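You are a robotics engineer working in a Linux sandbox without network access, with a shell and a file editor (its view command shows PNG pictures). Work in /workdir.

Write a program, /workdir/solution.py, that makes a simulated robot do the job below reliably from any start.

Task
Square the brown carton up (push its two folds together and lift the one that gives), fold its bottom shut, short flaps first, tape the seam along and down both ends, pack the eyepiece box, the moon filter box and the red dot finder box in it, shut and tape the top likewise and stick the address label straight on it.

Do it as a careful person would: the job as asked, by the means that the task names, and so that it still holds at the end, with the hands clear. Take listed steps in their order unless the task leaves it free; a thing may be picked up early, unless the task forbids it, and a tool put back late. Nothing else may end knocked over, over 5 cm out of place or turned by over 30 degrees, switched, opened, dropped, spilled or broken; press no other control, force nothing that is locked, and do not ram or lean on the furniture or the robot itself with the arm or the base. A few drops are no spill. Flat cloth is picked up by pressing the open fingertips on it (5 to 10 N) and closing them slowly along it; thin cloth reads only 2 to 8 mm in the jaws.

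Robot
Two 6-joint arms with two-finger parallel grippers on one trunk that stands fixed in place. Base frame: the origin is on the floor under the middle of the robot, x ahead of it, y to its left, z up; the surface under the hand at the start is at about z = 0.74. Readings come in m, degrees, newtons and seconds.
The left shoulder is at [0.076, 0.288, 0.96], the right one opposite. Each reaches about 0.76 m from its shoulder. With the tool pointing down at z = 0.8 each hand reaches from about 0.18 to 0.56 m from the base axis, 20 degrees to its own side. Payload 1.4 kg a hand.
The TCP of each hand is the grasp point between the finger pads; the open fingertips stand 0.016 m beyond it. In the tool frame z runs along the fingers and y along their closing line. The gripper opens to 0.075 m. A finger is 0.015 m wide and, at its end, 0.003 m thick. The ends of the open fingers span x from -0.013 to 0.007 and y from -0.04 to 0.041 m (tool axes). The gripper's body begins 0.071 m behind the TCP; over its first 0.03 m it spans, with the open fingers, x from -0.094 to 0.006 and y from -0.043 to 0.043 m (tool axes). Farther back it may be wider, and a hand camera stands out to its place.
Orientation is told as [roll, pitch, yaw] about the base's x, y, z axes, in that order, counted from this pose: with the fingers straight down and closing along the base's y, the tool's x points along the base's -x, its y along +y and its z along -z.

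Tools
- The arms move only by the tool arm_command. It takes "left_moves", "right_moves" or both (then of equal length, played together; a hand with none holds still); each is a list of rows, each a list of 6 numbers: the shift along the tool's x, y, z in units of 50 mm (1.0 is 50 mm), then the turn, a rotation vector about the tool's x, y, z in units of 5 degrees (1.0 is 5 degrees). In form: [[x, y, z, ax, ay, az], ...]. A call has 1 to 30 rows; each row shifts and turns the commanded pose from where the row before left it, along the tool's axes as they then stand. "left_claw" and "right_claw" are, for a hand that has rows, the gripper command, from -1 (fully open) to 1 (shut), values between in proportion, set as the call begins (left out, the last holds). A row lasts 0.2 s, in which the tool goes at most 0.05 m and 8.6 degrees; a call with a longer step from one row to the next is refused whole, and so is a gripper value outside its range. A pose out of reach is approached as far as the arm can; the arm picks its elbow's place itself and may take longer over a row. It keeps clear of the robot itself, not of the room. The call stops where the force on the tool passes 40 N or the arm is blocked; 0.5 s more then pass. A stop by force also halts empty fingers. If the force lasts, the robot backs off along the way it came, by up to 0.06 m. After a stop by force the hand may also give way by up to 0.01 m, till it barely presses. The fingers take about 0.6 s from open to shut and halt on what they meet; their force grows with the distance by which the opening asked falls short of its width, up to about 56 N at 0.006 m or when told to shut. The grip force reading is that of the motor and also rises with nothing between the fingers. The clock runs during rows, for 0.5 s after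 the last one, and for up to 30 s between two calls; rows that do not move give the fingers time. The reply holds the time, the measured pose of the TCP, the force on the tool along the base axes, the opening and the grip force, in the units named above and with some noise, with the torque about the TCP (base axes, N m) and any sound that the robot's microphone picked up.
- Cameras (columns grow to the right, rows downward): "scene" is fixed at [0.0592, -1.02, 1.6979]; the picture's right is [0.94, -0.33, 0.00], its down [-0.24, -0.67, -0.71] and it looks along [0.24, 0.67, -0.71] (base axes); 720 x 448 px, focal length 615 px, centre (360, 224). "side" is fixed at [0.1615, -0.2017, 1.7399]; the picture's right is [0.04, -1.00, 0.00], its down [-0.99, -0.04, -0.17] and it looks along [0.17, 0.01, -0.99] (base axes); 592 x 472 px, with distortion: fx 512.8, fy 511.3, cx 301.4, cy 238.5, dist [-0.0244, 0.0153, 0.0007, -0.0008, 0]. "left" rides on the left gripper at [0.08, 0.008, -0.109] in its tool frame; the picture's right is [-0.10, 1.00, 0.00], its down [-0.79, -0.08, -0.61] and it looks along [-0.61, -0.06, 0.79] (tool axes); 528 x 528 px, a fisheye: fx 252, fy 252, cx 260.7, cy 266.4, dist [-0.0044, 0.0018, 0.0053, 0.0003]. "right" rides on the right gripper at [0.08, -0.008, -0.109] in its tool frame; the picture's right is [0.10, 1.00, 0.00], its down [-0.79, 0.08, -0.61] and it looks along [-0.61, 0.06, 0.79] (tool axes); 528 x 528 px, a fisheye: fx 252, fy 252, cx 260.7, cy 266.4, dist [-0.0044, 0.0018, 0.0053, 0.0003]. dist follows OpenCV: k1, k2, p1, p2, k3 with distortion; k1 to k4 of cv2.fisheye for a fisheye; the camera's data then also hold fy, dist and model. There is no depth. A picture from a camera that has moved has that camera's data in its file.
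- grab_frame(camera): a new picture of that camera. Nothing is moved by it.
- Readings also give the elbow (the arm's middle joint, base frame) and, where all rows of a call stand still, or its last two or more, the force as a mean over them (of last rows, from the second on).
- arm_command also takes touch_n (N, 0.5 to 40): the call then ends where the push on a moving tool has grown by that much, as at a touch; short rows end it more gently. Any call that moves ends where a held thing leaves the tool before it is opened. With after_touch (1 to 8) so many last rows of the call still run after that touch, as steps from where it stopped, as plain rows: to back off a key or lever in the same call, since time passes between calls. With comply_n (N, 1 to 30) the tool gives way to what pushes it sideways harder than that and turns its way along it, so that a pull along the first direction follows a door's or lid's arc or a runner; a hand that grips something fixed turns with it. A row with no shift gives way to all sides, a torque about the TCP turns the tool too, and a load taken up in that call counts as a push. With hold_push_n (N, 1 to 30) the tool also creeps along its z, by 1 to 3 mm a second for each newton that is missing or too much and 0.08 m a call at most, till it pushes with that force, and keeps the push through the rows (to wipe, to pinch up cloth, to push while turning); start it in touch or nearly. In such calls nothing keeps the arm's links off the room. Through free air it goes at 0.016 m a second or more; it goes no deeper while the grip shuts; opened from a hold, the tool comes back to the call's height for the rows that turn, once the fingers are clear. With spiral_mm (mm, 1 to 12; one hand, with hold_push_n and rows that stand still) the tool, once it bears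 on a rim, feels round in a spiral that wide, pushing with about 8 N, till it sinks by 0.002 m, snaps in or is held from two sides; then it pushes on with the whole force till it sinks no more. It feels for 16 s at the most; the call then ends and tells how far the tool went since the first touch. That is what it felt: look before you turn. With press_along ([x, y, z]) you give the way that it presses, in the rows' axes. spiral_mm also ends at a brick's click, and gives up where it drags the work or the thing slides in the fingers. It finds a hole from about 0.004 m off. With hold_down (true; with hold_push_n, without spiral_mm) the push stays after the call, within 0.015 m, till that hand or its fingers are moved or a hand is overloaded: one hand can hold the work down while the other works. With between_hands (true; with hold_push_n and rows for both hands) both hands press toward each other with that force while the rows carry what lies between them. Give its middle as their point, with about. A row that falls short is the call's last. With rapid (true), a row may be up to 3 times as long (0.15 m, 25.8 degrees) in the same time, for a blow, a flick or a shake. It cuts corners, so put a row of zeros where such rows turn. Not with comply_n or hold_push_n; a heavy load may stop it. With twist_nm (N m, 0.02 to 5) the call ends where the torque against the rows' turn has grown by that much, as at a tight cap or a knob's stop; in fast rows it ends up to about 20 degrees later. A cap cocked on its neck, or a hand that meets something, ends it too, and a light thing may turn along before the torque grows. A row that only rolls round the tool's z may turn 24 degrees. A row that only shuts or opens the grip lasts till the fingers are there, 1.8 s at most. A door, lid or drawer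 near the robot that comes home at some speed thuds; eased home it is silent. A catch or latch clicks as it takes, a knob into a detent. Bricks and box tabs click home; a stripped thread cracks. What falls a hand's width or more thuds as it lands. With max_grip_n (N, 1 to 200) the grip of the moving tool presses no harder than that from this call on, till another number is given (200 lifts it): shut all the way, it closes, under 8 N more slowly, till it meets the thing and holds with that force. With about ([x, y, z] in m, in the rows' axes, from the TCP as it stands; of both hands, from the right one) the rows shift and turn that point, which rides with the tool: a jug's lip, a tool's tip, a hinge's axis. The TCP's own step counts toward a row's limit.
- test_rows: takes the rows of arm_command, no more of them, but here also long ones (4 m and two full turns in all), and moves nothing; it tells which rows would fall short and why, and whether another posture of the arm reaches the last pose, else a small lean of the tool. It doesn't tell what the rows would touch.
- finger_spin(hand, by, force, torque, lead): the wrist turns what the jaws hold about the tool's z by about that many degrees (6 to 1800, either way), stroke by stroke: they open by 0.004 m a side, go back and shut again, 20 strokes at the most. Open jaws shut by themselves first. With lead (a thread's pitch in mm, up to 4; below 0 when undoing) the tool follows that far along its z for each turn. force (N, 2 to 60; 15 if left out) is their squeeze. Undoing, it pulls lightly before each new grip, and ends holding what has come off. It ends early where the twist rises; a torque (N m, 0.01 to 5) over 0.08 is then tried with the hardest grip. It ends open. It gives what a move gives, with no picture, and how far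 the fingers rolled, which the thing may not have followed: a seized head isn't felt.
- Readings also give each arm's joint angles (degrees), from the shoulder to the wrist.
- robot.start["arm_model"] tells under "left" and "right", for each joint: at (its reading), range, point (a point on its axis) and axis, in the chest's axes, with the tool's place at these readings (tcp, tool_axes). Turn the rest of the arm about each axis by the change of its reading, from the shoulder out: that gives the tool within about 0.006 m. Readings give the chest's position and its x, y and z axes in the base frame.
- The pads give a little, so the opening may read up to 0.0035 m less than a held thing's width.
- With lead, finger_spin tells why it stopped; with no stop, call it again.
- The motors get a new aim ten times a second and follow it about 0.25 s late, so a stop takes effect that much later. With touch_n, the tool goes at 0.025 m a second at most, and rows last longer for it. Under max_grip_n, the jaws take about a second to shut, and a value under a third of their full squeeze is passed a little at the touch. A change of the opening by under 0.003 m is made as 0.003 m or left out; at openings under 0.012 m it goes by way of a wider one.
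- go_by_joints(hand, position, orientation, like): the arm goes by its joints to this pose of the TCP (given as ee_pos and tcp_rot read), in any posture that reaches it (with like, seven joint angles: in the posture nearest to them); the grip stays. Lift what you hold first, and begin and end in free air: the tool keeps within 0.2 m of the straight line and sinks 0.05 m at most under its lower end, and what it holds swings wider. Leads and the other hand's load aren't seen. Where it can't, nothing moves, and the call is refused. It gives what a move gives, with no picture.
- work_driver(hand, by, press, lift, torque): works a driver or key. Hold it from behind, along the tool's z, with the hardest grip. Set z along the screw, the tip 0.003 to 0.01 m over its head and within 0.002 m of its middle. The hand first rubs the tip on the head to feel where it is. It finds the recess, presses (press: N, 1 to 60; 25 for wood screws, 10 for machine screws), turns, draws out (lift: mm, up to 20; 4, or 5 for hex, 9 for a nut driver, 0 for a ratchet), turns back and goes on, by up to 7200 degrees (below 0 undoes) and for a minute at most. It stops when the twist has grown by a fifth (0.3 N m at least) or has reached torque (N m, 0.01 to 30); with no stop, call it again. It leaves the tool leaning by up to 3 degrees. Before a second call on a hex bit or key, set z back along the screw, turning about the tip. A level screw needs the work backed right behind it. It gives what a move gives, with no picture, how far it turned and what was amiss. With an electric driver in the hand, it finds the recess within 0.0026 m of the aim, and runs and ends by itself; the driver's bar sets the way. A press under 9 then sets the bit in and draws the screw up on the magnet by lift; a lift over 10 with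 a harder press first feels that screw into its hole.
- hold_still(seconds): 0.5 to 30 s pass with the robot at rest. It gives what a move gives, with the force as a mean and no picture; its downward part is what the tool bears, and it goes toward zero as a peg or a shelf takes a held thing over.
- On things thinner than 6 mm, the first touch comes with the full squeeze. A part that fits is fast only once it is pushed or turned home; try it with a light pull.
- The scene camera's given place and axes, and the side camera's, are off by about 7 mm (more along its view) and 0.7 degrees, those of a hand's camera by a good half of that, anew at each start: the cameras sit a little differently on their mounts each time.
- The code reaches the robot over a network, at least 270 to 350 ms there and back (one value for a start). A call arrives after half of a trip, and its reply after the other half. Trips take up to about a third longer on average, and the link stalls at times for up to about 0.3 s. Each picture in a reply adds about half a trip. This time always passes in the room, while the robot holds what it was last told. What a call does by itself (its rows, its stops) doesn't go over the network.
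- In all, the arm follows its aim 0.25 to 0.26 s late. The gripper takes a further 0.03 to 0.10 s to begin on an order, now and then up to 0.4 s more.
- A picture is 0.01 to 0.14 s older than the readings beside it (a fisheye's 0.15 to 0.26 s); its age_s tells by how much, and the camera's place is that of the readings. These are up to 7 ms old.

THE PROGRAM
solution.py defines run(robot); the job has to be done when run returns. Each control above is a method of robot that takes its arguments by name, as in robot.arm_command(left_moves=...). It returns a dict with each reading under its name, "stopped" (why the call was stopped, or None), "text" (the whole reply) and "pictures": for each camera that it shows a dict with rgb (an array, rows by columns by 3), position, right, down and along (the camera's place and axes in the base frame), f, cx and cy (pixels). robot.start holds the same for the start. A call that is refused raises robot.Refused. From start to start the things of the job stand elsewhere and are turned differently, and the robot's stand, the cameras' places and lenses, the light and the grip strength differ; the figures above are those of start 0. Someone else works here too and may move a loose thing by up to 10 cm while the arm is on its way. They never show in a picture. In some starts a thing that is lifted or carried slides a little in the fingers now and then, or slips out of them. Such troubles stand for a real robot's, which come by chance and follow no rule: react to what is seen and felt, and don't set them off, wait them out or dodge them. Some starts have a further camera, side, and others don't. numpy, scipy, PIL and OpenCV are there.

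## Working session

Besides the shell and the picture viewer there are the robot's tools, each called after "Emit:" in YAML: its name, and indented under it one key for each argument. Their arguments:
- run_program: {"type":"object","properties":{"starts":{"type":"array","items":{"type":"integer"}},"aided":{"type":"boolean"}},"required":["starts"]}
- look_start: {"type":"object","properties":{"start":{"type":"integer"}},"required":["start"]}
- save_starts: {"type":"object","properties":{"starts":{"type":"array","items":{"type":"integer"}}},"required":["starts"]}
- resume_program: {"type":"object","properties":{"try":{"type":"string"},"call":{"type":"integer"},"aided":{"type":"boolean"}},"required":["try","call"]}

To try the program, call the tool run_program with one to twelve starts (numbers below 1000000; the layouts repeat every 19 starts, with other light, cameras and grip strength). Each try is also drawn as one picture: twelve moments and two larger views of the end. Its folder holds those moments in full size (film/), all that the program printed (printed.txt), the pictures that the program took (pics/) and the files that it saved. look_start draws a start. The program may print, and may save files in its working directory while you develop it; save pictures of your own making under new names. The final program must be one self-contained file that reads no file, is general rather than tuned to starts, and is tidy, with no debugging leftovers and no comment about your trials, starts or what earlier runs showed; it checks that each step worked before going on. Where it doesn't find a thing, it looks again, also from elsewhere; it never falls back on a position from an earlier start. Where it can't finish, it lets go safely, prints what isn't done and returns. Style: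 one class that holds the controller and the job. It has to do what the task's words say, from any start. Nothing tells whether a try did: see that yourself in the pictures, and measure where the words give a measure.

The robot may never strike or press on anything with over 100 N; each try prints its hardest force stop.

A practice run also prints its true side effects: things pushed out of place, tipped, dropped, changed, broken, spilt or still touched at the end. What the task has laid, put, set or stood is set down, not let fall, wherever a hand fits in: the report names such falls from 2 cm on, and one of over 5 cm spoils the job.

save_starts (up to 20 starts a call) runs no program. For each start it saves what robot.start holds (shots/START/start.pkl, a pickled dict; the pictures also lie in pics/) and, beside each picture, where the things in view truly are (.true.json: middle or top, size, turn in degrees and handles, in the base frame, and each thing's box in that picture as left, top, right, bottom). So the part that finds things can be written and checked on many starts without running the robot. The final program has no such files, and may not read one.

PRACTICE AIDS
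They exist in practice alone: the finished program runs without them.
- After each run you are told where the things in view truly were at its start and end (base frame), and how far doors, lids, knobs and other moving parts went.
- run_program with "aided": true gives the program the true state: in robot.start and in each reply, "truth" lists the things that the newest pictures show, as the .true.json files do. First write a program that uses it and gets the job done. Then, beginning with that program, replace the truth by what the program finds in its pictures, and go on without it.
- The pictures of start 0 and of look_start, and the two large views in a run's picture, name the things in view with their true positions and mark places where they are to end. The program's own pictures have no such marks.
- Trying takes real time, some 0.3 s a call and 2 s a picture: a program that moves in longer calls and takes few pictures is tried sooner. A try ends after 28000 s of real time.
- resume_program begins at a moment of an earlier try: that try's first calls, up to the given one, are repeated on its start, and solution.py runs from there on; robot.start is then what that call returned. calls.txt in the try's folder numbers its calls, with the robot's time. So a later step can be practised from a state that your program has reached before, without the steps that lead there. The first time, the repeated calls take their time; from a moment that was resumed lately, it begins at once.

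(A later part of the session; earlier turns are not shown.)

```bash
cd /workdir; echo ------; cat solution.py; echo -----; cat resume.txt; ls dev tools runs
```

```text
------
import sys; sys.path.insert(0,'/workdir/dev')
from core import *
def run(robot):
    s=Core(robot); s.changes()
    s.mem['ignore']=('handle',)
    c=V(.46,-.439,.769); G=np.eye(3)
    def pick(c,G,g):
        p,R=c+G@g[0],G@g[1]
        s.to(Rt,p+0.09*Z,R,claw=-0.35,w=42); s.to(Rt,p+0.012*Z,v=0.1); s.servo({Rt:(p,R)},n=2,v=0.04); s.show('at',(Rt,)); s.grip(Rt,1,hold=3); s.show('grip',(Rt,))
    g=grasp(0,0,-.085)
    s.to(Rt,V(.38,-.36,.96)); pick(c,G,g); s.snap(Rt)
    s.mem['ignore']=('handle','roll','nose','roller')
    s.by(Rt,0.05*Z,v=0.06,hold=2); s.show('lift',(Rt,)); print(s.r['right_moment'])
    piv=c+V(.036,.01,0); G=rot(Z,50); c=piv+G@(c-piv)
    s.to(Rt,c+G@g[0]+0.05*Z,G@g[1]); s.to(Rt,c+G@g[0]+0.003*Z,v=0.04); s.show('down',(Rt,)); s.grip(Rt,-0.35); s.by(Rt,0.09*Z); s.show('staged',(Rt,))
    if not s.dry: t=s.T['red tape gun']; c=V(*t['centre']); G=rot(Z,t['yaw'])
    g=grasp(10,1); s.to(Rt,s.cmd[Rt][0]+0.02*Z,down(-40)); pick(c,G,g); s.snap(Rt)
    s.by(Rt,0.12*Z,v=0.06,hold=2); s.show('lift',(Rt,)); print(s.r['right_moment']); s.mark()
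    m=Y; s.move({Rt:[toolpose(V(.41,-.36,.92),gunR(m,-15),g)]},hold=2); s.show('up',(Rt,)); print(s.T['red tape gun'],s.r['right_moment']); s.snap(Rt); s.snap('scene'); s.mark()
-----
dev:
__pycache__
core.py
dry.py
flipsearch.py
geo.py
pick.py
resume.txt
tapesearch.py
world.py

runs:
002_start4
003_start4
004_start5
005_start5
006_start2
007_start2
008_start2
009_start2
010_start18
011_start18
012_start4
013_start4
014_start4
015_start4
016_start4
017_start4
018_start4
019_start4
020_start4
021_start4
022_start4
023_start4
024_start4

tools:
mont.py
p.sh
tips.py
up.pycat: resume.txt: No such file or directory
```

```bash
cd /workdir; cat dev/core.py; echo ------; cat dev/world.py; echo ------; cat dev/geo.py; echo -----; cat dev/dry.py
```

```text
import sys, os, pickle, json, time
sys.path.insert(0,'/workdir/dev')
from world import *
np.set_printoptions(precision=3,suppress=True,linewidth=160)
L,Rt='left','right'
DOWN=R0.copy()
def down(yaw=0,pitch=0,roll=0): return rpy2R([roll,pitch,yaw])
class Core:
    def __init__(s,robot):
        s.robot=robot; s.n=0; s.T={}; s.dry=type(robot).__name__=='Fake'
        s.take(robot.start)
        s.cmd={h:s.pose(h) for h in (L,Rt)} if 'left_ee_pos' in robot.start else {}
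        s.mem={}
        f='/workdir/dev/resume.txt'
        if robot.start.get('time',1)>0.01 and os.path.exists(f):
            tr,n=open(f).read().split(); 
            st=pickle.load(open(f'/workdir/runs/{tr}/state.pkl','rb'))[int(n)]
            s.cmd,s.mem,s.r,s.T=st; s.n=int(n); s.take(robot.start)
        s.states={}; s.start_n=s.n
    def take(s,r):
        if 'left_ee_pos' in r: s.r={k:v for k,v in r.items() if k!='pictures'}
        for t in r.get('truth',[]) or []: s.T[t['name'].replace('brown carton ','')]=t
        s.seen=[t['name'].replace('brown carton ','') for t in r.get('truth',[]) or []]
    def call(s,name,**k):
        r=getattr(s.robot,name)(**k); s.n+=1; s.take(r)
        if name!='grab_frame':
            with open('log.pkl','ab') as f: pickle.dump((s.n,name,dict(s.cmd),s.r),f)
        return r
    def mark(s,txt=''):
        s.states[s.n]=pickle.loads(pickle.dumps((s.cmd,s.mem,s.r,s.T)))
        pickle.dump(s.states,open('state.pkl','wb'))
        print(f'== mark {s.n} t={s.r["time"]} {txt}')
    def pose(s,h): return np.array(s.r[h+'_ee_pos'],float),rpy2R(s.r[h+'_tcp_rot'])
    def force(s,h): return np.array(s.r.get(h+'_mean force',s.r[h+'_force']))
    def show(s,tag='',hs=(L,Rt),tr=True):
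        o=f'[{s.n}] {tag}'
        f=lambda v,k=1:','.join(f'{x*k:.0f}' for x in v)
        for h in hs:
            p,R=s.pose(h); c=s.cmd[h]
            o+=f' |{h[0]} {f(p,1000)} e{f(p-c[0],1000)} r{f(np.degrees(rv(R@c[1].T)))} F{f(s.force(h))} w{s.r[h+"_grip_width"]*1000:.0f}'
        if s.r.get('stopped'): o+=' STOP '+str(s.r['stopped'])[:40]
        print(o+(' '+s.changes() if tr else '')); s.notes()
    def changes(s):
        last=s.__dict__.setdefault('_last',{}); o=[]
        for k in s.seen:
            t=s.T[k]
            if k in('inside','back wall') or 'centre' not in t: continue
            v=(round(t['now']),) if 'now' in t else (*[round(x*1000) for x in t['centre']],round(t.get('yaw',0)),t.get('tilt',0))
            n='W' if k.endswith('wall') else (k[0]+k.split()[1][0].upper() if 'now' in t else {'brown carton':'C','red tape gun':'G'}.get(k,k[:5]))
            if n not in last and not s.start_n: last[n]=v
            if n not in last or max(abs(a-b) for a,b in zip(v,last[n]))>1: o.append(n+'='+','.join(map(str,v))); last[n]=v
        return ' '.join(o)
    def servo(s,tg,n=2,tol=0.0015,**k):
        for _ in range(n):
            e={h:tg[h][0]-s.pose(h)[0] for h in tg}
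            if max(np.linalg.norm(x) for x in e.values())<tol: break
            s.move({h:[(s.cmd[h][0]+np.clip(e[h],-.015,.015),s.cmd[h][1])] for h in tg},**k)
    def notes(s):
        for l in s.r['text'].split('\n'):
            if not l.startswith(('time','left_','right_','chest','left joints allow','right joints allow','stops so far')): print('     >',l[:250])
    def snap(s,cam,name=None):
        r=s.call('grab_frame',camera=cam); d=r['pictures'][cam]; os.makedirs('my',exist_ok=True)
        f=f'my/{s.n:03d}_{cam}'+('_'+name if name else '')
        cv2.imwrite(f+'.png',d['rgb'][...,::-1])
        json.dump({**{k:(v.tolist() if hasattr(v,'tolist') else v) for k,v in d.items() if k!='rgb'},'truth':r.get('truth'),'r':{k:v for k,v in s.r.items() if k not in('text','truth')}},open(f+'.json','w'))
        return Cam(d)
    def angles(s):
        print('   truth:',{k.replace(' flap','').replace('bottom','B').replace('top','T'):s.T[k]['now'] for k in s.seen if 'now' in s.T[k]}, [(k,s.T[k]['centre'],s.T[k]['yaw'],s.T[k]['tilt']) for k in s.seen if k in('brown carton','red tape gun')])
    def move(s,paths,v=0.15,w=40,claw=None,hold=0,chk=True,**opt):
        """paths: {hand:[(p,R),...]} equal lengths"""
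        hs=list(paths); cur={h:s.cmd[h] for h in hs}; seq={h:[] for h in hs}
        for i in range(len(paths[hs[0]])):
            n=1
            for h in hs:
                p,R=paths[h][i]; n=max(n,np.ceil(np.linalg.norm(p-cur[h][0])/(v*.2)-1e-6),np.ceil(ang(cur[h][1],R)/(w*.2)-1e-6))
            for h in hs:
                p,R=paths[h][i]; p0,Ra=cur[h]; d=rv(Ra.T@R)
                for k in range(1,int(n)+1): seq[h].append((p0+(p-p0)*k/n,Ra@Rot.from_rotvec(d*k/n).as_matrix()))
                cur[h]=(np.array(p,float),R)
        for h in hs: seq[h]+= [seq[h][-1]]*hold
        N=len(seq[hs[0]])
        for h in hs:
            m=[margin(h,*x) for x in seq[h]]
            if min(m)<0: i=int(np.argmin(m)); raise RuntimeError(f'unreachable {h} row {i}/{N} {seq[h][i][0]} {R2rpy(seq[h][i][1])} q={ik(h,*seq[h][i])}')
            obs={**truth_obs(s.T),**s.mem.get('obs',{})}
            for k_ in s.mem.get('ignore',()): obs.pop(k_,None)
            wd=s.r[h+'_grip_width'] if not claw or h not in claw else (1-claw[h])*0.0375
            if chk:
                o={}
                for x in seq[h][::-2]:
                    for k_,v_ in clear(h,*x,wd,obs).items(): o[k_]=min(o.get(k_,9),v_-(0.015 if k_.endswith(('plate','baseL','baseR')) else 0))
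                if min(o.values())<0.004: print(f'   !! {s.n} {h} {worst(o)}')
        if chk:
            wds={h:s.r[h+'_grip_width'] for h in (L,Rt)}
            d=min(between(*[hand(h,*(seq[h][i] if h in hs else s.cmd[h]),wds[h]) for h in (L,Rt)]) for i in range(N-1,-1,-3))
            if d<0.01: print(f'   !! {s.n} arms {d*1000:.0f}')
        for a in range(0,N,30):
            k=dict(opt)
            for h in hs:
                rows=[]; p0,Ra=s.cmd[h]
                for p,R in seq[h][a:a+30]:
                    rows.append([float(x) for x in np.r_[Ra.T@(p-p0)/0.05,np.degrees(rv(Ra.T@R))/5]]); p0,Ra=p,R
                k[h+'_moves']=rows; s.cmd[h]=(p0,Ra)
                if claw and h in claw and a==0: k[h+'_claw']=float(claw[h])
            r=s.call('arm_command',**k)
            if r['stopped']:
                for h in hs: s.cmd[h]=s.pose(h)
                return False
            if 'out of reach' in r['text']:
                s.notes()
                for h in hs: s.cmd[h]=s.pose(h)
                raise RuntimeError('out of reach')
        return True
    def to(s,h,p,R=None,**k):
        if 'claw' in k: k['claw']={h:k['claw']}
        return s.move({h:[(np.array(p,float),s.cmd[h][1] if R is None else R)]},**k)
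    def by(s,h,d,**k): return s.to(h,s.cmd[h][0]+np.array(d),**k)
    def grip(s,h,c,hold=3,**k): return s.move({h:[s.cmd[h]]},claw={h:c},hold=hold,**k)
    def jgo(s,h,p,R):
        r=s.call('go_by_joints',hand=h,position=[float(x) for x in p],orientation=[float(x) for x in R2rpy(R)]); s.cmd[h]=(np.array(p,float),R); return r
    def upright(s):
        """centre (x,y) and yaw of the long axis from the truth of the two short walls"""
        a,b=(np.array(s.T[k]['centre']) for k in('left wall','right wall')); u=a-b; u[2]=0; u=unit(u)
        if u[1]<0: u=-u
        return (a+b)/2,u
------
from geo import *
def _line(a,b,r0,r1,n): return np.c_[np.linspace(a,b,n),np.linspace(r0,r1,n)]
def _finger():
    o=[]
    for t in np.linspace(0,1,9):
        z=0.0145-t*0.0725; th=0.003+0.023*t; x0=-0.010-0.083*t**1.25; r=th/2
        for x in np.linspace(0.007-r,x0+min(r,0.006),max(2,int(np.ceil((0.007-x0)/max(0.008,r))))): o.append([x,r,z,r if x>-0.05 else min(r,0.009)])
    return np.array(o)
FING=_finger()
BODY=np.vstack([[[x,y,-0.074,0.014] for x in np.linspace(-0.008,-0.081,5) for y in np.linspace(-0.034,0.034,5)],_line(V(-.044,0,-.1),V(-.044,0,-.17),.03,.03,5)])
CAMB=np.vstack([_line(V(-.01,0,-.121),V(.07,0,-.12),.008,.008,7),[[.088,0,-.117,.019]]])
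def hand(h,p,R,w,arm=True):
    """dict of sphere arrays"""
    f=np.vstack([FING+[0,w/2,0,0],FING*[1,-1,1,1]-[0,w/2,0,0]]); c=CAMB+[0,0.008 if h=='left' else -0.008,0,0]
    T=lambda S:np.c_[p+S[:,:3]@R.T,S[:,3]]
    o={'fing':T(f),'body':T(BODY),'cam':T(c)}
    if arm:
        r=ik(h,p,R,True)
        if r is None: return o
        q,d=r; u=unit(d['w']-d['j4']); er=unit((d['sh']-V(0.06,0.3 if h=='left' else -0.3,0.96))); et=np.cross(Z,er); out=np.cross(u,et)
        fa=unit(d['j4']-d['el']); up=np.cross(fa,et); k=d['el']+0.06*rot(et,13.75)@up
        o['wrist']=np.vstack([_line(d['w']+0.045*out,d['w']+0.072*out,.034,.034,3),_line(d['j4'],d['w']+0.05*out-0.02*u,.036,.034,4)])
        o['fore']=np.vstack([_line(k,d['j4'],.042,.034,10),_line(d['el'],k,.045,.045,2)])
        o['upper']=_line(d['sh'],d['el'],.045,.045,9)
    return o
def box(c,half,R=np.eye(3)): return ('b',np.array(c,float),np.array(half,float),R)
def cyl(c,r,hh,R=np.eye(3)): return ('c',np.array(c,float),V(r,hh),R)
def sd(S,ob):
    kind,c,half,R=ob; l=(S[:,:3]-c)@R
    d=(np.abs(l) if kind=='b' else np.c_[np.hypot(l[:,0],l[:,1]),np.abs(l[:,2])])-half
    return np.linalg.norm(np.maximum(d,0),axis=1)+np.minimum(d.max(1),0)-S[:,3]
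def gun_parts(c,R):
    return {'roll':cyl(c+R@V(.036,.010,0),.052,.027,R),'handle':box(c+R@V(-.088,-.018,0),[.065,.011,.016],R),'roller':cyl(c+R@V(.1415,-.05,0),.012,.027,R),'nose':box(c+R@V(.108,-.028,0),[.03,.016,.027],R@rot(Z,-50))}
def gun_spheres(c,R):
    S=[[.036+.03*np.cos(a),.01+.03*np.sin(a),z,.022] for a in np.arange(0,6.28,.52) for z in(-.008,.008)]+[[x,-.018,0,.016] for x in np.arange(-.14,-.02,.02)]+[[.1415,-.05,z,.012] for z in(-.015,0,.015)]
    S=np.array(S); return np.c_[c+S[:,:3]@R.T,S[:,3]]
ROBOT={'plate':box([.03,0,.8175],[.13,.42,.0275]),'pole':cyl([0,0,1.2],.03,.36),'baseL':cyl([.06,.3,.9],.05,.09),'baseR':cyl([.06,-.3,.9],.05,.09)}
def card(x,y,yaw=0):
    R=rot(Z,yaw); return box(V(x,y,.74)+R@V(.075,0,.125),[.002,.235,.146],R@rot(Y,31))
def truth_obs(T):
    o={}
    for k in('eyepiece box','moon filter box','red dot finder box','goods board','label feeder'):
        if k in T: o[k[:5]]=box(T[k]['centre'],np.array(T[k]['size'])/2,rot(Z,T[k]['yaw']))
    if 'label feeder' not in T and 'address label' in T:
        t=T['address label']; R=rot(Z,t['yaw']); o['label']=box(V(*t['centre'][:2],.777)+R@V(0,.014,0),[.06,.072,.0375],R)
    if 'red tape gun' in T and T['red tape gun']['centre'][2]<0.772: o.update(gun_parts(np.array(T['red tape gun']['centre']),rot(Z,T['red tape gun']['yaw'])))
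    return o
def clear(h,p,R,w,obs,table=True,robot=True):
    H=hand(h,p,R,w); o={}
    for part,S in H.items():
        if table and part!='fing': o[part+'/table']=(S[:,2]-S[:,3]).min()-0.74
        for n,ob in list(obs.items())+(list(ROBOT.items()) if robot and part not in('upper',) else []):
            if part=='fore' and n.startswith('base'): continue
            o[part+'/'+n]=sd(S,ob).min()
    return o
def worst(o,n=2): return ' '.join(f'{k}:{v*1000:.0f}' for k,v in sorted(o.items(),key=lambda x:x[1])[:n])
def between(A,B):
    A=np.vstack(list(A.values())) if isinstance(A,dict) else A; B=np.vstack(list(B.values())) if isinstance(B,dict) else B
    return (np.linalg.norm(A[:,None,:3]-B[None,:,:3],axis=2)-A[:,None,3]-B[None,:,3]).min()
def nat(h,p,tilt=15,spin=0,side=0):
    d=np.array(p)-V(0.06,0.3 if h=='left' else -0.3,0)
    return rot(Z,np.degrees(np.arctan2(d[1],d[0])))@rot(Y,-tilt)@rot(X,side)@rot(Z,spin)@R0
def tcp(tip,R): return (tip-0.016*R[:,2],R)
def carton(c,E,fl=None):
    """boxes of the squared carton; E columns: ex (length), ew (front->back), eh (bottom->top); fl: angles of (bottom short, bottom long, top short, top long)"""
    fl=fl or (0,0,0,0); o={'walls':box(c,[.1085,.0785,.05],E)}
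    for e,(sh,lg) in ((-1,fl[:2]),(1,fl[2:])):
        for sg in(-1,1):
            for n,ax,dist,half,piv,a in(('S',X,.105,.071,.047,sh),('L',Y,.075,.101,.051,lg)):
                a=a[(sg+1)//2] if isinstance(a,(tuple,list)) else a; a=np.radians(a)
                u=e*Z*np.cos(a)-sg*ax*np.sin(a); nn=sg*ax*np.cos(a)+e*Z*np.sin(a)
                o[f'{"bt"[(e+1)//2]}{n}{sg:+d}']=box(c+E@(sg*dist*ax+e*piv*Z+.0375*u+.0017*nn),[half,.0375,.0017],E@np.column_stack([np.cross(u,nn),u,nn]))
    return o
def generic(xe):
    return {'gun':box([xe+.22,-.47,.77],[.17,.09,.03]),'goods':box([xe+.16,.2,.767],[.12,.2,.027]),'feeder':box([xe+.33,.2,.778],[.08,.15,.038]),'card':card(xe+.385,-.15)}
def support(R,w,n):
    """fingertip point (relative to TCP) that leads along n; mean of the two fingers if they tie"""
    P=np.array([[x,y,.016] for x in(-.013,.007) for y in(-w/2-.003,w/2+.003)])@R.T; d=P@n; k=np.exp((d-d.max())/.0007); return k@P/k.sum()
ROLLER=V(.1415,-.05,0)
def gunR(m,tau):
    c,s=np.cos(np.radians(tau)),np.sin(np.radians(tau)); gx=-Z*c-m*s; gy=-m*c+Z*s; return np.column_stack([gx,gy,np.cross(gx,gy)])
def grasp(beta,rev,gx=-.05,gz=-.005): return V(gx,-.018,gz),rot(Y,-beta)@(rot(Z,180)@R0 if rev else R0)
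def toolpose(p,G,g): return p+G@(g[0]-ROLLER),G@g[1]
------
import numpy as np, cv2
from scipy.spatial.transform import Rotation as Rot
R0=np.diag([-1.,1.,-1.])
def V(*a): return np.array(a,float)
def unit(v): v=np.asarray(v,float); return v/np.linalg.norm(v)
def rot(axis,deg): return Rot.from_rotvec(unit(axis)*np.radians(deg)).as_matrix()
X,Y,Z=np.eye(3)
def rpy2R(r): return Rot.from_euler('xyz',r,degrees=True).as_matrix()@R0
def R2rpy(R): return Rot.from_matrix(R@R0).as_euler('xyz',degrees=True)
def frame(z,y=None,x=None):
    z=unit(z)
    if y is not None:
        y=unit(y-np.dot(y,z)*z); x=np.cross(y,z)
    else:
        x=unit(x-np.dot(x,z)*z); y=np.cross(z,x)
    return np.column_stack([x,y,z])
def rv(R): return Rot.from_matrix(R).as_rotvec()
def ang(Ra,Rb): return np.degrees(np.linalg.norm(rv(Ra.T@Rb)))
LIM=np.array([[-148,173],[-88,118],[2,175],[-88,88],[2,178],[-118,118]],float)
def ik(side,p,R,detail=False):
    """analytic joints (deg) or None"""
    s=1 if side=='left' else -1
    w=p-0.1663*R[:,2]-0.0440*R[:,0]
    d=w-V(0.06,0.3*s,0.96)
    az=np.arctan2(d[1],d[0]); er=V(np.cos(az),np.sin(az),0); et=V(-np.sin(az),np.cos(az),0)
    z=R[:,2]
    pitch=np.arctan2(z@er,z[2])%(2*np.pi)
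    if pitch>np.radians(300): pitch-=2*np.pi
    u=er*np.sin(pitch)+Z*np.cos(pitch)
    side_=np.arcsin(np.clip(z@et,-1,1))
    j4=V(d@er-0.02-0.074*np.sin(pitch), d[2]-0.074*np.cos(pitch))
    a,b=0.264,0.2522; D=np.linalg.norm(j4)
    c=(D*D-a*a-b*b)/(2*a*b)
    if abs(c)>1: return None
    e=np.arccos(c)
    q2=np.arctan2(j4[0],j4[1])-np.arctan2(b*np.sin(e),a+b*np.cos(e))
    q3=e+np.radians(13.75); q4=pitch-q2-q3
    x0=-np.cross(et,u)*-1   # tool x at zero roll
    y0=np.cross(z,x0)
    roll=np.arctan2(R[:,0]@y0,R[:,0]@x0)
    q=np.degrees([-s*az,q2,q3,q4,np.pi/2+s*side_,-s*roll])
    if detail:
        sh=V(0.06,0.3*s,0.96)+0.02*er
        return q,dict(sh=sh,el=sh+a*(er*np.sin(q2)+Z*np.cos(q2)),j4=w-0.074*u,w=w)
    return q
def margin(side,p,R):
    q=ik(side,p,R)
    if q is None: return -99
    return float(np.min(np.minimum(q-LIM[:,0],LIM[:,1]-q)))
def fk(model,q7):
    p=np.array(model['tcp']);R=np.array(model['tool_axes']).T
    u,_,vt=np.linalg.svd(R);R=u@vt
    for i in range(6,-1,-1):
        a=np.array(model['axis'][i])
        if not a.any(): continue
        M=rot(a,q7[i]-model['at'][i]);c=np.array(model['point'][i]);p=c+M@(p-c);R=M@R
    return p+V(0,0,0.96),R
class Cam:
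    def __init__(s,d):
        s.pos=np.array(d['position'],float)
        R=np.column_stack([d['right'],d['down'],d['along']]).astype(float)
        u,_,vt=np.linalg.svd(R); s.R=u@vt
        s.fx=d['f']; s.fy=d.get('fy',d['f']); s.cx=d['cx']; s.cy=d['cy']
        s.model=d.get('model','pin'); s.dist=np.array(d.get('dist',[0]*5),float); s.rgb=d.get('rgb')
    def proj(s,P):
        c=(np.asarray(P,float)-s.pos)@s.R; k=s.dist
        if s.model=='fisheye':
            r=np.hypot(c[...,0],c[...,1])+1e-12; t=np.arctan2(r,c[...,2]); t2=t*t
            m=t*(1+t2*(k[0]+t2*(k[1]+t2*(k[2]+t2*k[3]))))/r; x=c[...,0]*m; y=c[...,1]*m
        else:
            zz=np.maximum(c[...,2],1e-3); a=c[...,0]/zz; b=c[...,1]/zz; r2=np.minimum(a*a+b*b,2)
            m=1+r2*(k[0]+r2*(k[1]+r2*k[4]))
            x=a*m+2*k[2]*a*b+k[3]*(r2+2*a*a); y=b*m+k[2]*(r2+2*b*b)+2*k[3]*a*b
        return np.stack([x*s.fx+s.cx,y*s.fy+s.cy],-1)
    def ray(s,uv):
        uv=np.asarray(uv,float); x=(uv[...,0]-s.cx)/s.fx; y=(uv[...,1]-s.cy)/s.fy; k=s.dist
        if s.model=='fisheye':
            td=np.hypot(x,y)+1e-12; t=td.copy()
            for _ in range(8):
                t2=t*t; t=td/(1+t2*(k[0]+t2*(k[1]+t2*(k[2]+t2*k[3]))))
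            c=np.stack([x/td*np.sin(t),y/td*np.sin(t),np.cos(t)],-1)
        else:
            a,b=x.copy(),y.copy()
            for _ in range(6):
                r2=a*a+b*b; m=1+r2*(k[0]+r2*(k[1]+r2*k[4]))
                a,b=(x-2*k[2]*a*b-k[3]*(r2+2*a*a))/m,(y-k[2]*(r2+2*b*b)-2*k[3]*a*b)/m
            c=np.stack([a,b,np.ones_like(a)],-1); c/=np.linalg.norm(c,axis=-1,keepdims=True)
        return c@s.R.T
    def hit(s,uv,z):
        d=s.ray(uv); return s.pos+d*((z-s.pos[2])/d[...,2])[...,None]
    def ortho(s,z,x0,x1,y0,y1,res):
        xs=np.arange(x1,x0,-res); ys=np.arange(y1,y0,-res)
        P=np.stack([*np.meshgrid(xs,ys,indexing='ij'),np.full((len(xs),len(ys)),z)],-1)
        uv=s.proj(P).astype(np.float32)
        return cv2.remap(s.rgb,uv[...,0],uv[...,1],cv2.INTER_CUBIC)
def loadcam(path):
    import json
    d=json.load(open(path.replace('.png','.json'))); d['rgb']=cv2.imread(path)[...,::-1].copy(); return Cam(d)
def fkq(side,q,jac=False):
    """analytic FK from six joint angles (deg); jac: 6x6 per radian"""
    s=1 if side=='left' else -1
    q=np.radians(q); az=-s*q[0]; er=V(np.cos(az),np.sin(az),0); et=V(-np.sin(az),np.cos(az),0)
    dirn=lambda a: er*np.sin(a)+Z*np.cos(a)
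    b=V(0.06,0.3*s,0.96); sh=b+0.02*er; el=sh+0.264*dirn(q[1]); j4=el+0.2522*dirn(q[1]+q[2]-np.radians(13.75))
    u=dirn(q[1]+q[2]+q[3]); w=j4+0.074*u; sd=s*(q[4]-np.pi/2); z=u*np.cos(sd)+et*np.sin(sd)
    x0=np.cross(et,u); y0=np.cross(z,x0); r=-s*q[5]; x=x0*np.cos(r)+y0*np.sin(r)
    R=np.column_stack([x,np.cross(z,x),z]); p=w+0.1663*z+0.044*x
    if not jac: return p,R
    ax=[-s*Z,et,et,et,s*np.cross(u,et),-s*z]; pt=[b,sh,el,j4,w,w]
    return p,R,np.array([np.r_[np.cross(a,p-c),a] for a,c in zip(ax,pt)]).T
def readlog(run):
    import pickle,glob
    f=open(glob.glob(f'/workdir/runs/{run:03d}_*')[0]+'/log.pkl','rb'); o=[]
    while True:
        try: o.append(pickle.load(f))
        except EOFError: return o
KP=V(80,80,80,10,10,10)
def loaded(h,p,R,F,at=None,M=None):
    """pose to command so that the tool stands at (p,R) while it pushes with F at the point at"""
    q=ik(h,p,R)
    if q is None: raise RuntimeError(f'no ik {h} {p} {R2rpy(R)}')
    J=fkq(h,q,True)[2]; F=np.asarray(F,float); m=np.zeros(3) if at is None else np.cross(at-p,F)
    if M is not None: m=m+M
    return fkq(h,q+np.degrees(J.T@np.r_[F,m]/KP))
-----
# dry.py START  |  dry.py RUN CALL (also arms dev/resume.txt)
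import sys, os, glob, json, pickle, runpy
sys.path.insert(0,'/workdir/dev')
from geo import *
class Fake:
    class Refused(Exception): pass
    def __init__(s,a):
        if len(a)==1:
            n=int(a[0]); s.start=pickle.load(open(f'/workdir/shots/{n}/start.pkl','rb')); T={}
            for f in glob.glob(f'/workdir/shots/{n}/pics/*.true.json'):
                for t in json.load(open(f))['things']: T[t['name']]=t
            G={4:(.46,-.439,0),5:(.458,-.504,6),2:(.39,-.428,-6),18:(.394,-.478,1)}.get(n)
            if G: T['red tape gun']={'name':'red tape gun','centre':[G[0],G[1],.769],'yaw':G[2],'tilt':0}
            s.start['truth']=list(T.values()); s.pics=s.start['pictures']
        else:
            run=os.path.basename(glob.glob(f'/workdir/runs/{int(a[0]):03d}_*')[0]); open('/workdir/dev/resume.txt','w').write(f'{run} {a[1]}'); print('resume',run,a[1])
            st=pickle.load(open(f'/workdir/runs/{run}/state.pkl','rb'))[int(a[1])]; s.start=dict(st[2]); s.start['pictures']={}
            s.pics=pickle.load(open(f'/workdir/shots/{int(run.split("start")[1].split("_")[0])%19}/start.pkl','rb'))['pictures']
        s.r=dict(s.start); s.P={h:(np.array(s.r[h+'_ee_pos']),rpy2R(s.r[h+'_tcp_rot'])) for h in('left','right')}
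        if len(a)>1: s.P=dict(st[0])
    def rep(s):
        r=dict(s.r); r['pictures']={}; r['stopped']=None; r['text']=''
        for h,(p,R) in s.P.items(): r[h+'_ee_pos']=list(p); r[h+'_tcp_rot']=list(R2rpy(R))
        return r
    def arm_command(s,**k):
        for h in('left','right'):
            rows=k.get(h+'_moves',[]); assert len(rows)<=30
            for row in rows:
                p,R=s.P[h]; row=np.array(row); assert np.linalg.norm(row[:3])<=1.0001 and np.linalg.norm(row[3:])*5<=8.6 or k.get('rapid'),row
                s.P[h]=(p+R@row[:3]*.05,R@Rot.from_rotvec(np.radians(row[3:]*5)).as_matrix())
        s.r['time']+=0.85+0.2*max(len(k.get(h+'_moves',[])) for h in s.P)
        return s.rep()
    def go_by_joints(s,hand,position,orientation,like=None): s.P[hand]=(np.array(position),rpy2R(orientation)); s.r['time']+=3; return s.rep()
    def hold_still(s,seconds): s.r['time']+=seconds; return s.rep()
    def grab_frame(s,camera): r=s.rep(); r['pictures']={camera:s.pics[camera]}; return r
os.makedirs('/tmp/dry',exist_ok=True); os.chdir('/tmp/dry')
import io, contextlib
f=Fake(sys.argv[1:]); buf=io.StringIO()
try:
    with contextlib.redirect_stdout(buf): runpy.run_path('/workdir/solution.py')['run'](f)
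    print('dry ok, t=',round(f.r['time'],1))
except Exception as e:
    import traceback; print(traceback.format_exception(e)[-1][-300:],[l.split("\n")[0][-40:] for l in traceback.format_exception(e)[:-1] if "workdir" in l][1:])

print('\n'.join(l for l in buf.getvalue().split('\n') if '!!' in l or l.startswith('#'))[:2500])
```

```bash
cd /workdir; python3 dev/dry.py 17 71; cat dev/resume.txt
```

```text
resume 017_start4 71
dry ok, t= 181.2
   !! 74 right fing/roll:4 body/roll:28
   !! 75 right fing/roll:4 body/roll:28
017_start4 71
```

Emit:
resume_program:
  try: "017_start4"
  call: 71
  aided: true

```text
start 4: the program ran to its end; ended at 184 s after 22 calls; force stops 0; side effects: parcel gun is still touched; picture: runs/025_start4/film.png
truly, at the start (base frame, m): brown carton middle [0.44, -0.12, 0.742], turned -90.0 degrees; eyepiece box middle [0.439, 0.325, 0.771], turned -99.0 degrees; brown carton inside top [0.395, -0.12, 0.818], turned -90.0 degrees; moon filter box middle [0.428, 0.256, 0.761], turned -99.0 degrees; red dot finder box middle [0.417, 0.187, 0.769], turned -99.0 degrees; address label middle [0.564, 0.16, 0.815], turned -90.0 degrees; brown carton left bottom flap middle [0.355, -0.09, 0.748], turned to 0.0 degrees (shut 90.0, open 0.0); brown carton front bottom flap middle [0.351, -0.12, 0.742], turned to 0.0 degrees (shut 90.0, open 0.0); goods board middle [0.428, 0.256, 0.744], turned -99.0 degrees; brown carton left wall middle [0.44, -0.09, 0.748], turned to 2.0 degrees (shut 90.0, open 0.0); brown carton back bottom flap middle [0.351, -0.27, 0.751], turned to 0.0 degrees (shut 90.0, open 0.0); brown carton right bottom flap middle [0.355, -0.3, 0.744], turned to -0.0 degrees (shut 90.0, open 0.0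); brown carton back wall middle [0.44, -0.27, 0.751], turned to 178.0 degrees (shut 90.0, open 0.0); brown carton left top flap middle [0.525, -0.09, 0.748], turned to 0.0 degrees (shut 90.0, open 0.0); brown carton front top flap middle [0.529, -0.12, 0.742], turned to 0.0 degrees (shut 90.0, open 0.0); brown carton right wall middle [0.44, -0.3, 0.744], turned to 2.0 degrees (shut 90.0, open 0.0)
truly, at the end (base frame, m): brown carton middle [0.396, -0.127, 0.742], turned -90.0 degrees; eyepiece box middle [0.439, 0.325, 0.771], turned -99.0 degrees; moon filter box middle [0.428, 0.256, 0.761], turned -99.0 degrees; red dot finder box middle [0.417, 0.187, 0.769], turned -99.0 degrees; address label middle [0.564, 0.16, 0.815], turned -90.0 degrees; red tape gun middle [0.396, -0.441, 1.016], turned 110.0 degrees; goods board middle [0.428, 0.256, 0.744], turned -99.0 degrees; brown carton left wall middle [0.396, -0.03, 0.818], turned to 81.9 degrees (shut 90.0, open 0.0); brown carton left bottom flap middle [0.311, -0.031, 0.818], turned to 0.0 degrees (shut 90.0, open 0.0); brown carton left top flap middle [0.481, -0.03, 0.818], turned to 1.3 degrees (shut 90.0, open 0.0); label feeder middle [0.59, 0.16, 0.777], turned -90.0 degrees; brown carton back wall middle [0.397, -0.148, 0.894], turned to 98.1 degrees (shut 90.0, open 0.0); brown carton back bottom flap middle [0.308, -0.148, 0.894], turned to 0.0 degrees (shut 90.0, open 0.0); brown carton back top flap middle [0.485, -0.147, 0.894], turned to 0.0 degrees (shut 90.0, open 0.0); brown carton right wall middle [0.397, -0.244, 0.818], turned to 81.9 degrees (shut 90.0, open 0.0); brown carton front bottom flap middle [0.308, -0.127, 0.742], turned to 0.7 degrees (shut 90.0, open 0.0)
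truly, parts that move: brown carton left bottom flap turns from 90 (shut) to 0 (open) degrees: 0 at the start, 0 to 0 on the way, 0 at the end; brown carton front bottom flap turns from 90 (shut) to 0 (open) degrees: 0 at the start, 0 to 0.7 on the way, 0.7 at the end; brown carton left wall turns from 90 (shut) to 0 (open) degrees: 2 at the start, 2 to 81.9 on the way, 81.9 at the end; brown carton back bottom flap turns from 90 (shut) to 0 (open) degrees: 0 at the start, 0 to 0 on the way, 0 at the end; brown carton right bottom flap turns from 90 (shut) to 0 (open) degrees: -0 at the start, -0 to -0 on the way, -0 at the end; brown carton back wall turns from 90 (shut) to 0 (open) degrees: 178 at the start, 98.1 to 178 on the way, 98.1 at the end; brown carton left top flap turns from 90 (shut) to 0 (open) degrees: 0 at the start, 0 to 1.3 on the way, 1.3 at the end; brown carton front top flap turns from 90 (shut) to 0 (open) degrees: 0 at the start, 0 to 0 on the way, 0 at the end
   !! 74 right fing/roll:3 body/roll:25
[75] at |r 375,-456,765 e3,-1,4 r-0,-1,-0 F-1,-1,1 w51 G=460,-439,769,0,0 label=590,160,777,-90,0 yello=613,-598,743,0,0
[76] grip |r 375,-457,765 e3,-2,4 r-0,-1,-0 F1,-0,3 w22 G=460,-433,770,3,1
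[78] lift |r 355,-449,795 e-17,6,-16 r1,4,-0 F0,-0,-5 w22 G=438,-426,791,3,5
[-0.09, 0.46, -0.04]
[80] down |r 441,-541,772 e1,-2,5 r-1,-0,-0 F-0,-1,-2 w22 G=481,-459,773,53,2 red l=613,-723,743,0,0
[82] staged |r 435,-538,850 e-4,2,-7 r0,1,-0 F-0,0,-1 w51 G=482,-460,769,53,0
[87] at |r 466,-511,764 e2,-3,7 r-1,-0,0 F-1,-0,1 w51 
[88] grip |r 467,-511,762 e3,-3,5 r-1,-1,-0 F0,-0,1 w22 G=476,-455,769,56,1
[90] lift |r 456,-510,850 e-8,-2,-27 r-0,3,-0 F0,-0,-5 w22 G=467,-456,855,56,4
[-0.28, 0.05, -0.01]
== mark 90 t=178.5 
[91] up |r 412,-438,1068 e-3,2,-29 r4,5,-1 F2,-1,-3 w22 G=396,-441,1016,110,83
{'name': 'red tape gun', 'centre': [0.396, -0.441, 1.016], 'size': [0.307, 0.125, 0.058], 'yaw': 110.0, 'tilt': 83, 'foot_top_z': [0.849, 1.183], 'handles': [[0.407, -0.451, 1.11]]} [0.02, -0.07, -0.03]
== mark 93 t=183.2
```

```bash
cd /workdir; ls runs/025_start4/my; cat tools/mont.py; python3 tools/mont.py 25 2 528 '*'
```

```text
077_right.json
077_right.png
089_right.json
089_right.png
092_right.json
092_right.png
093_scene.json
093_scene.png
import sys, cv2, glob, numpy as np, os
# mont.py run cols height pattern...   -> v/m.png
run=glob.glob(f'/workdir/runs/{int(sys.argv[1]):03d}_*')[0]; cols=int(sys.argv[2]); H=int(sys.argv[3])
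fs=[]
for p in sys.argv[4:]: fs+= [f for f in sorted(glob.glob(f'{run}/my/{p}.png')) ]
ims=[]
for f in fs:
    im=cv2.imread(f); im=cv2.resize(im,(int(im.shape[1]*H/im.shape[0]),H),interpolation=cv2.INTER_AREA if H<im.shape[0] else cv2.INTER_CUBIC)
    cv2.putText(im,os.path.basename(f)[:-4],(5,18),0,0.6,(0,255,255),2); ims.append(im)
rows=[np.hstack(ims[i:i+cols]) for i in range(0,len(ims),cols)]; W=max(r.shape[1] for r in rows)
cv2.imwrite('/workdir/v/m.png',np.vstack([np.pad(r,((0,0),(0,W-r.shape[1]),(0,0))) for r in rows])); print(len(fs))
4
```

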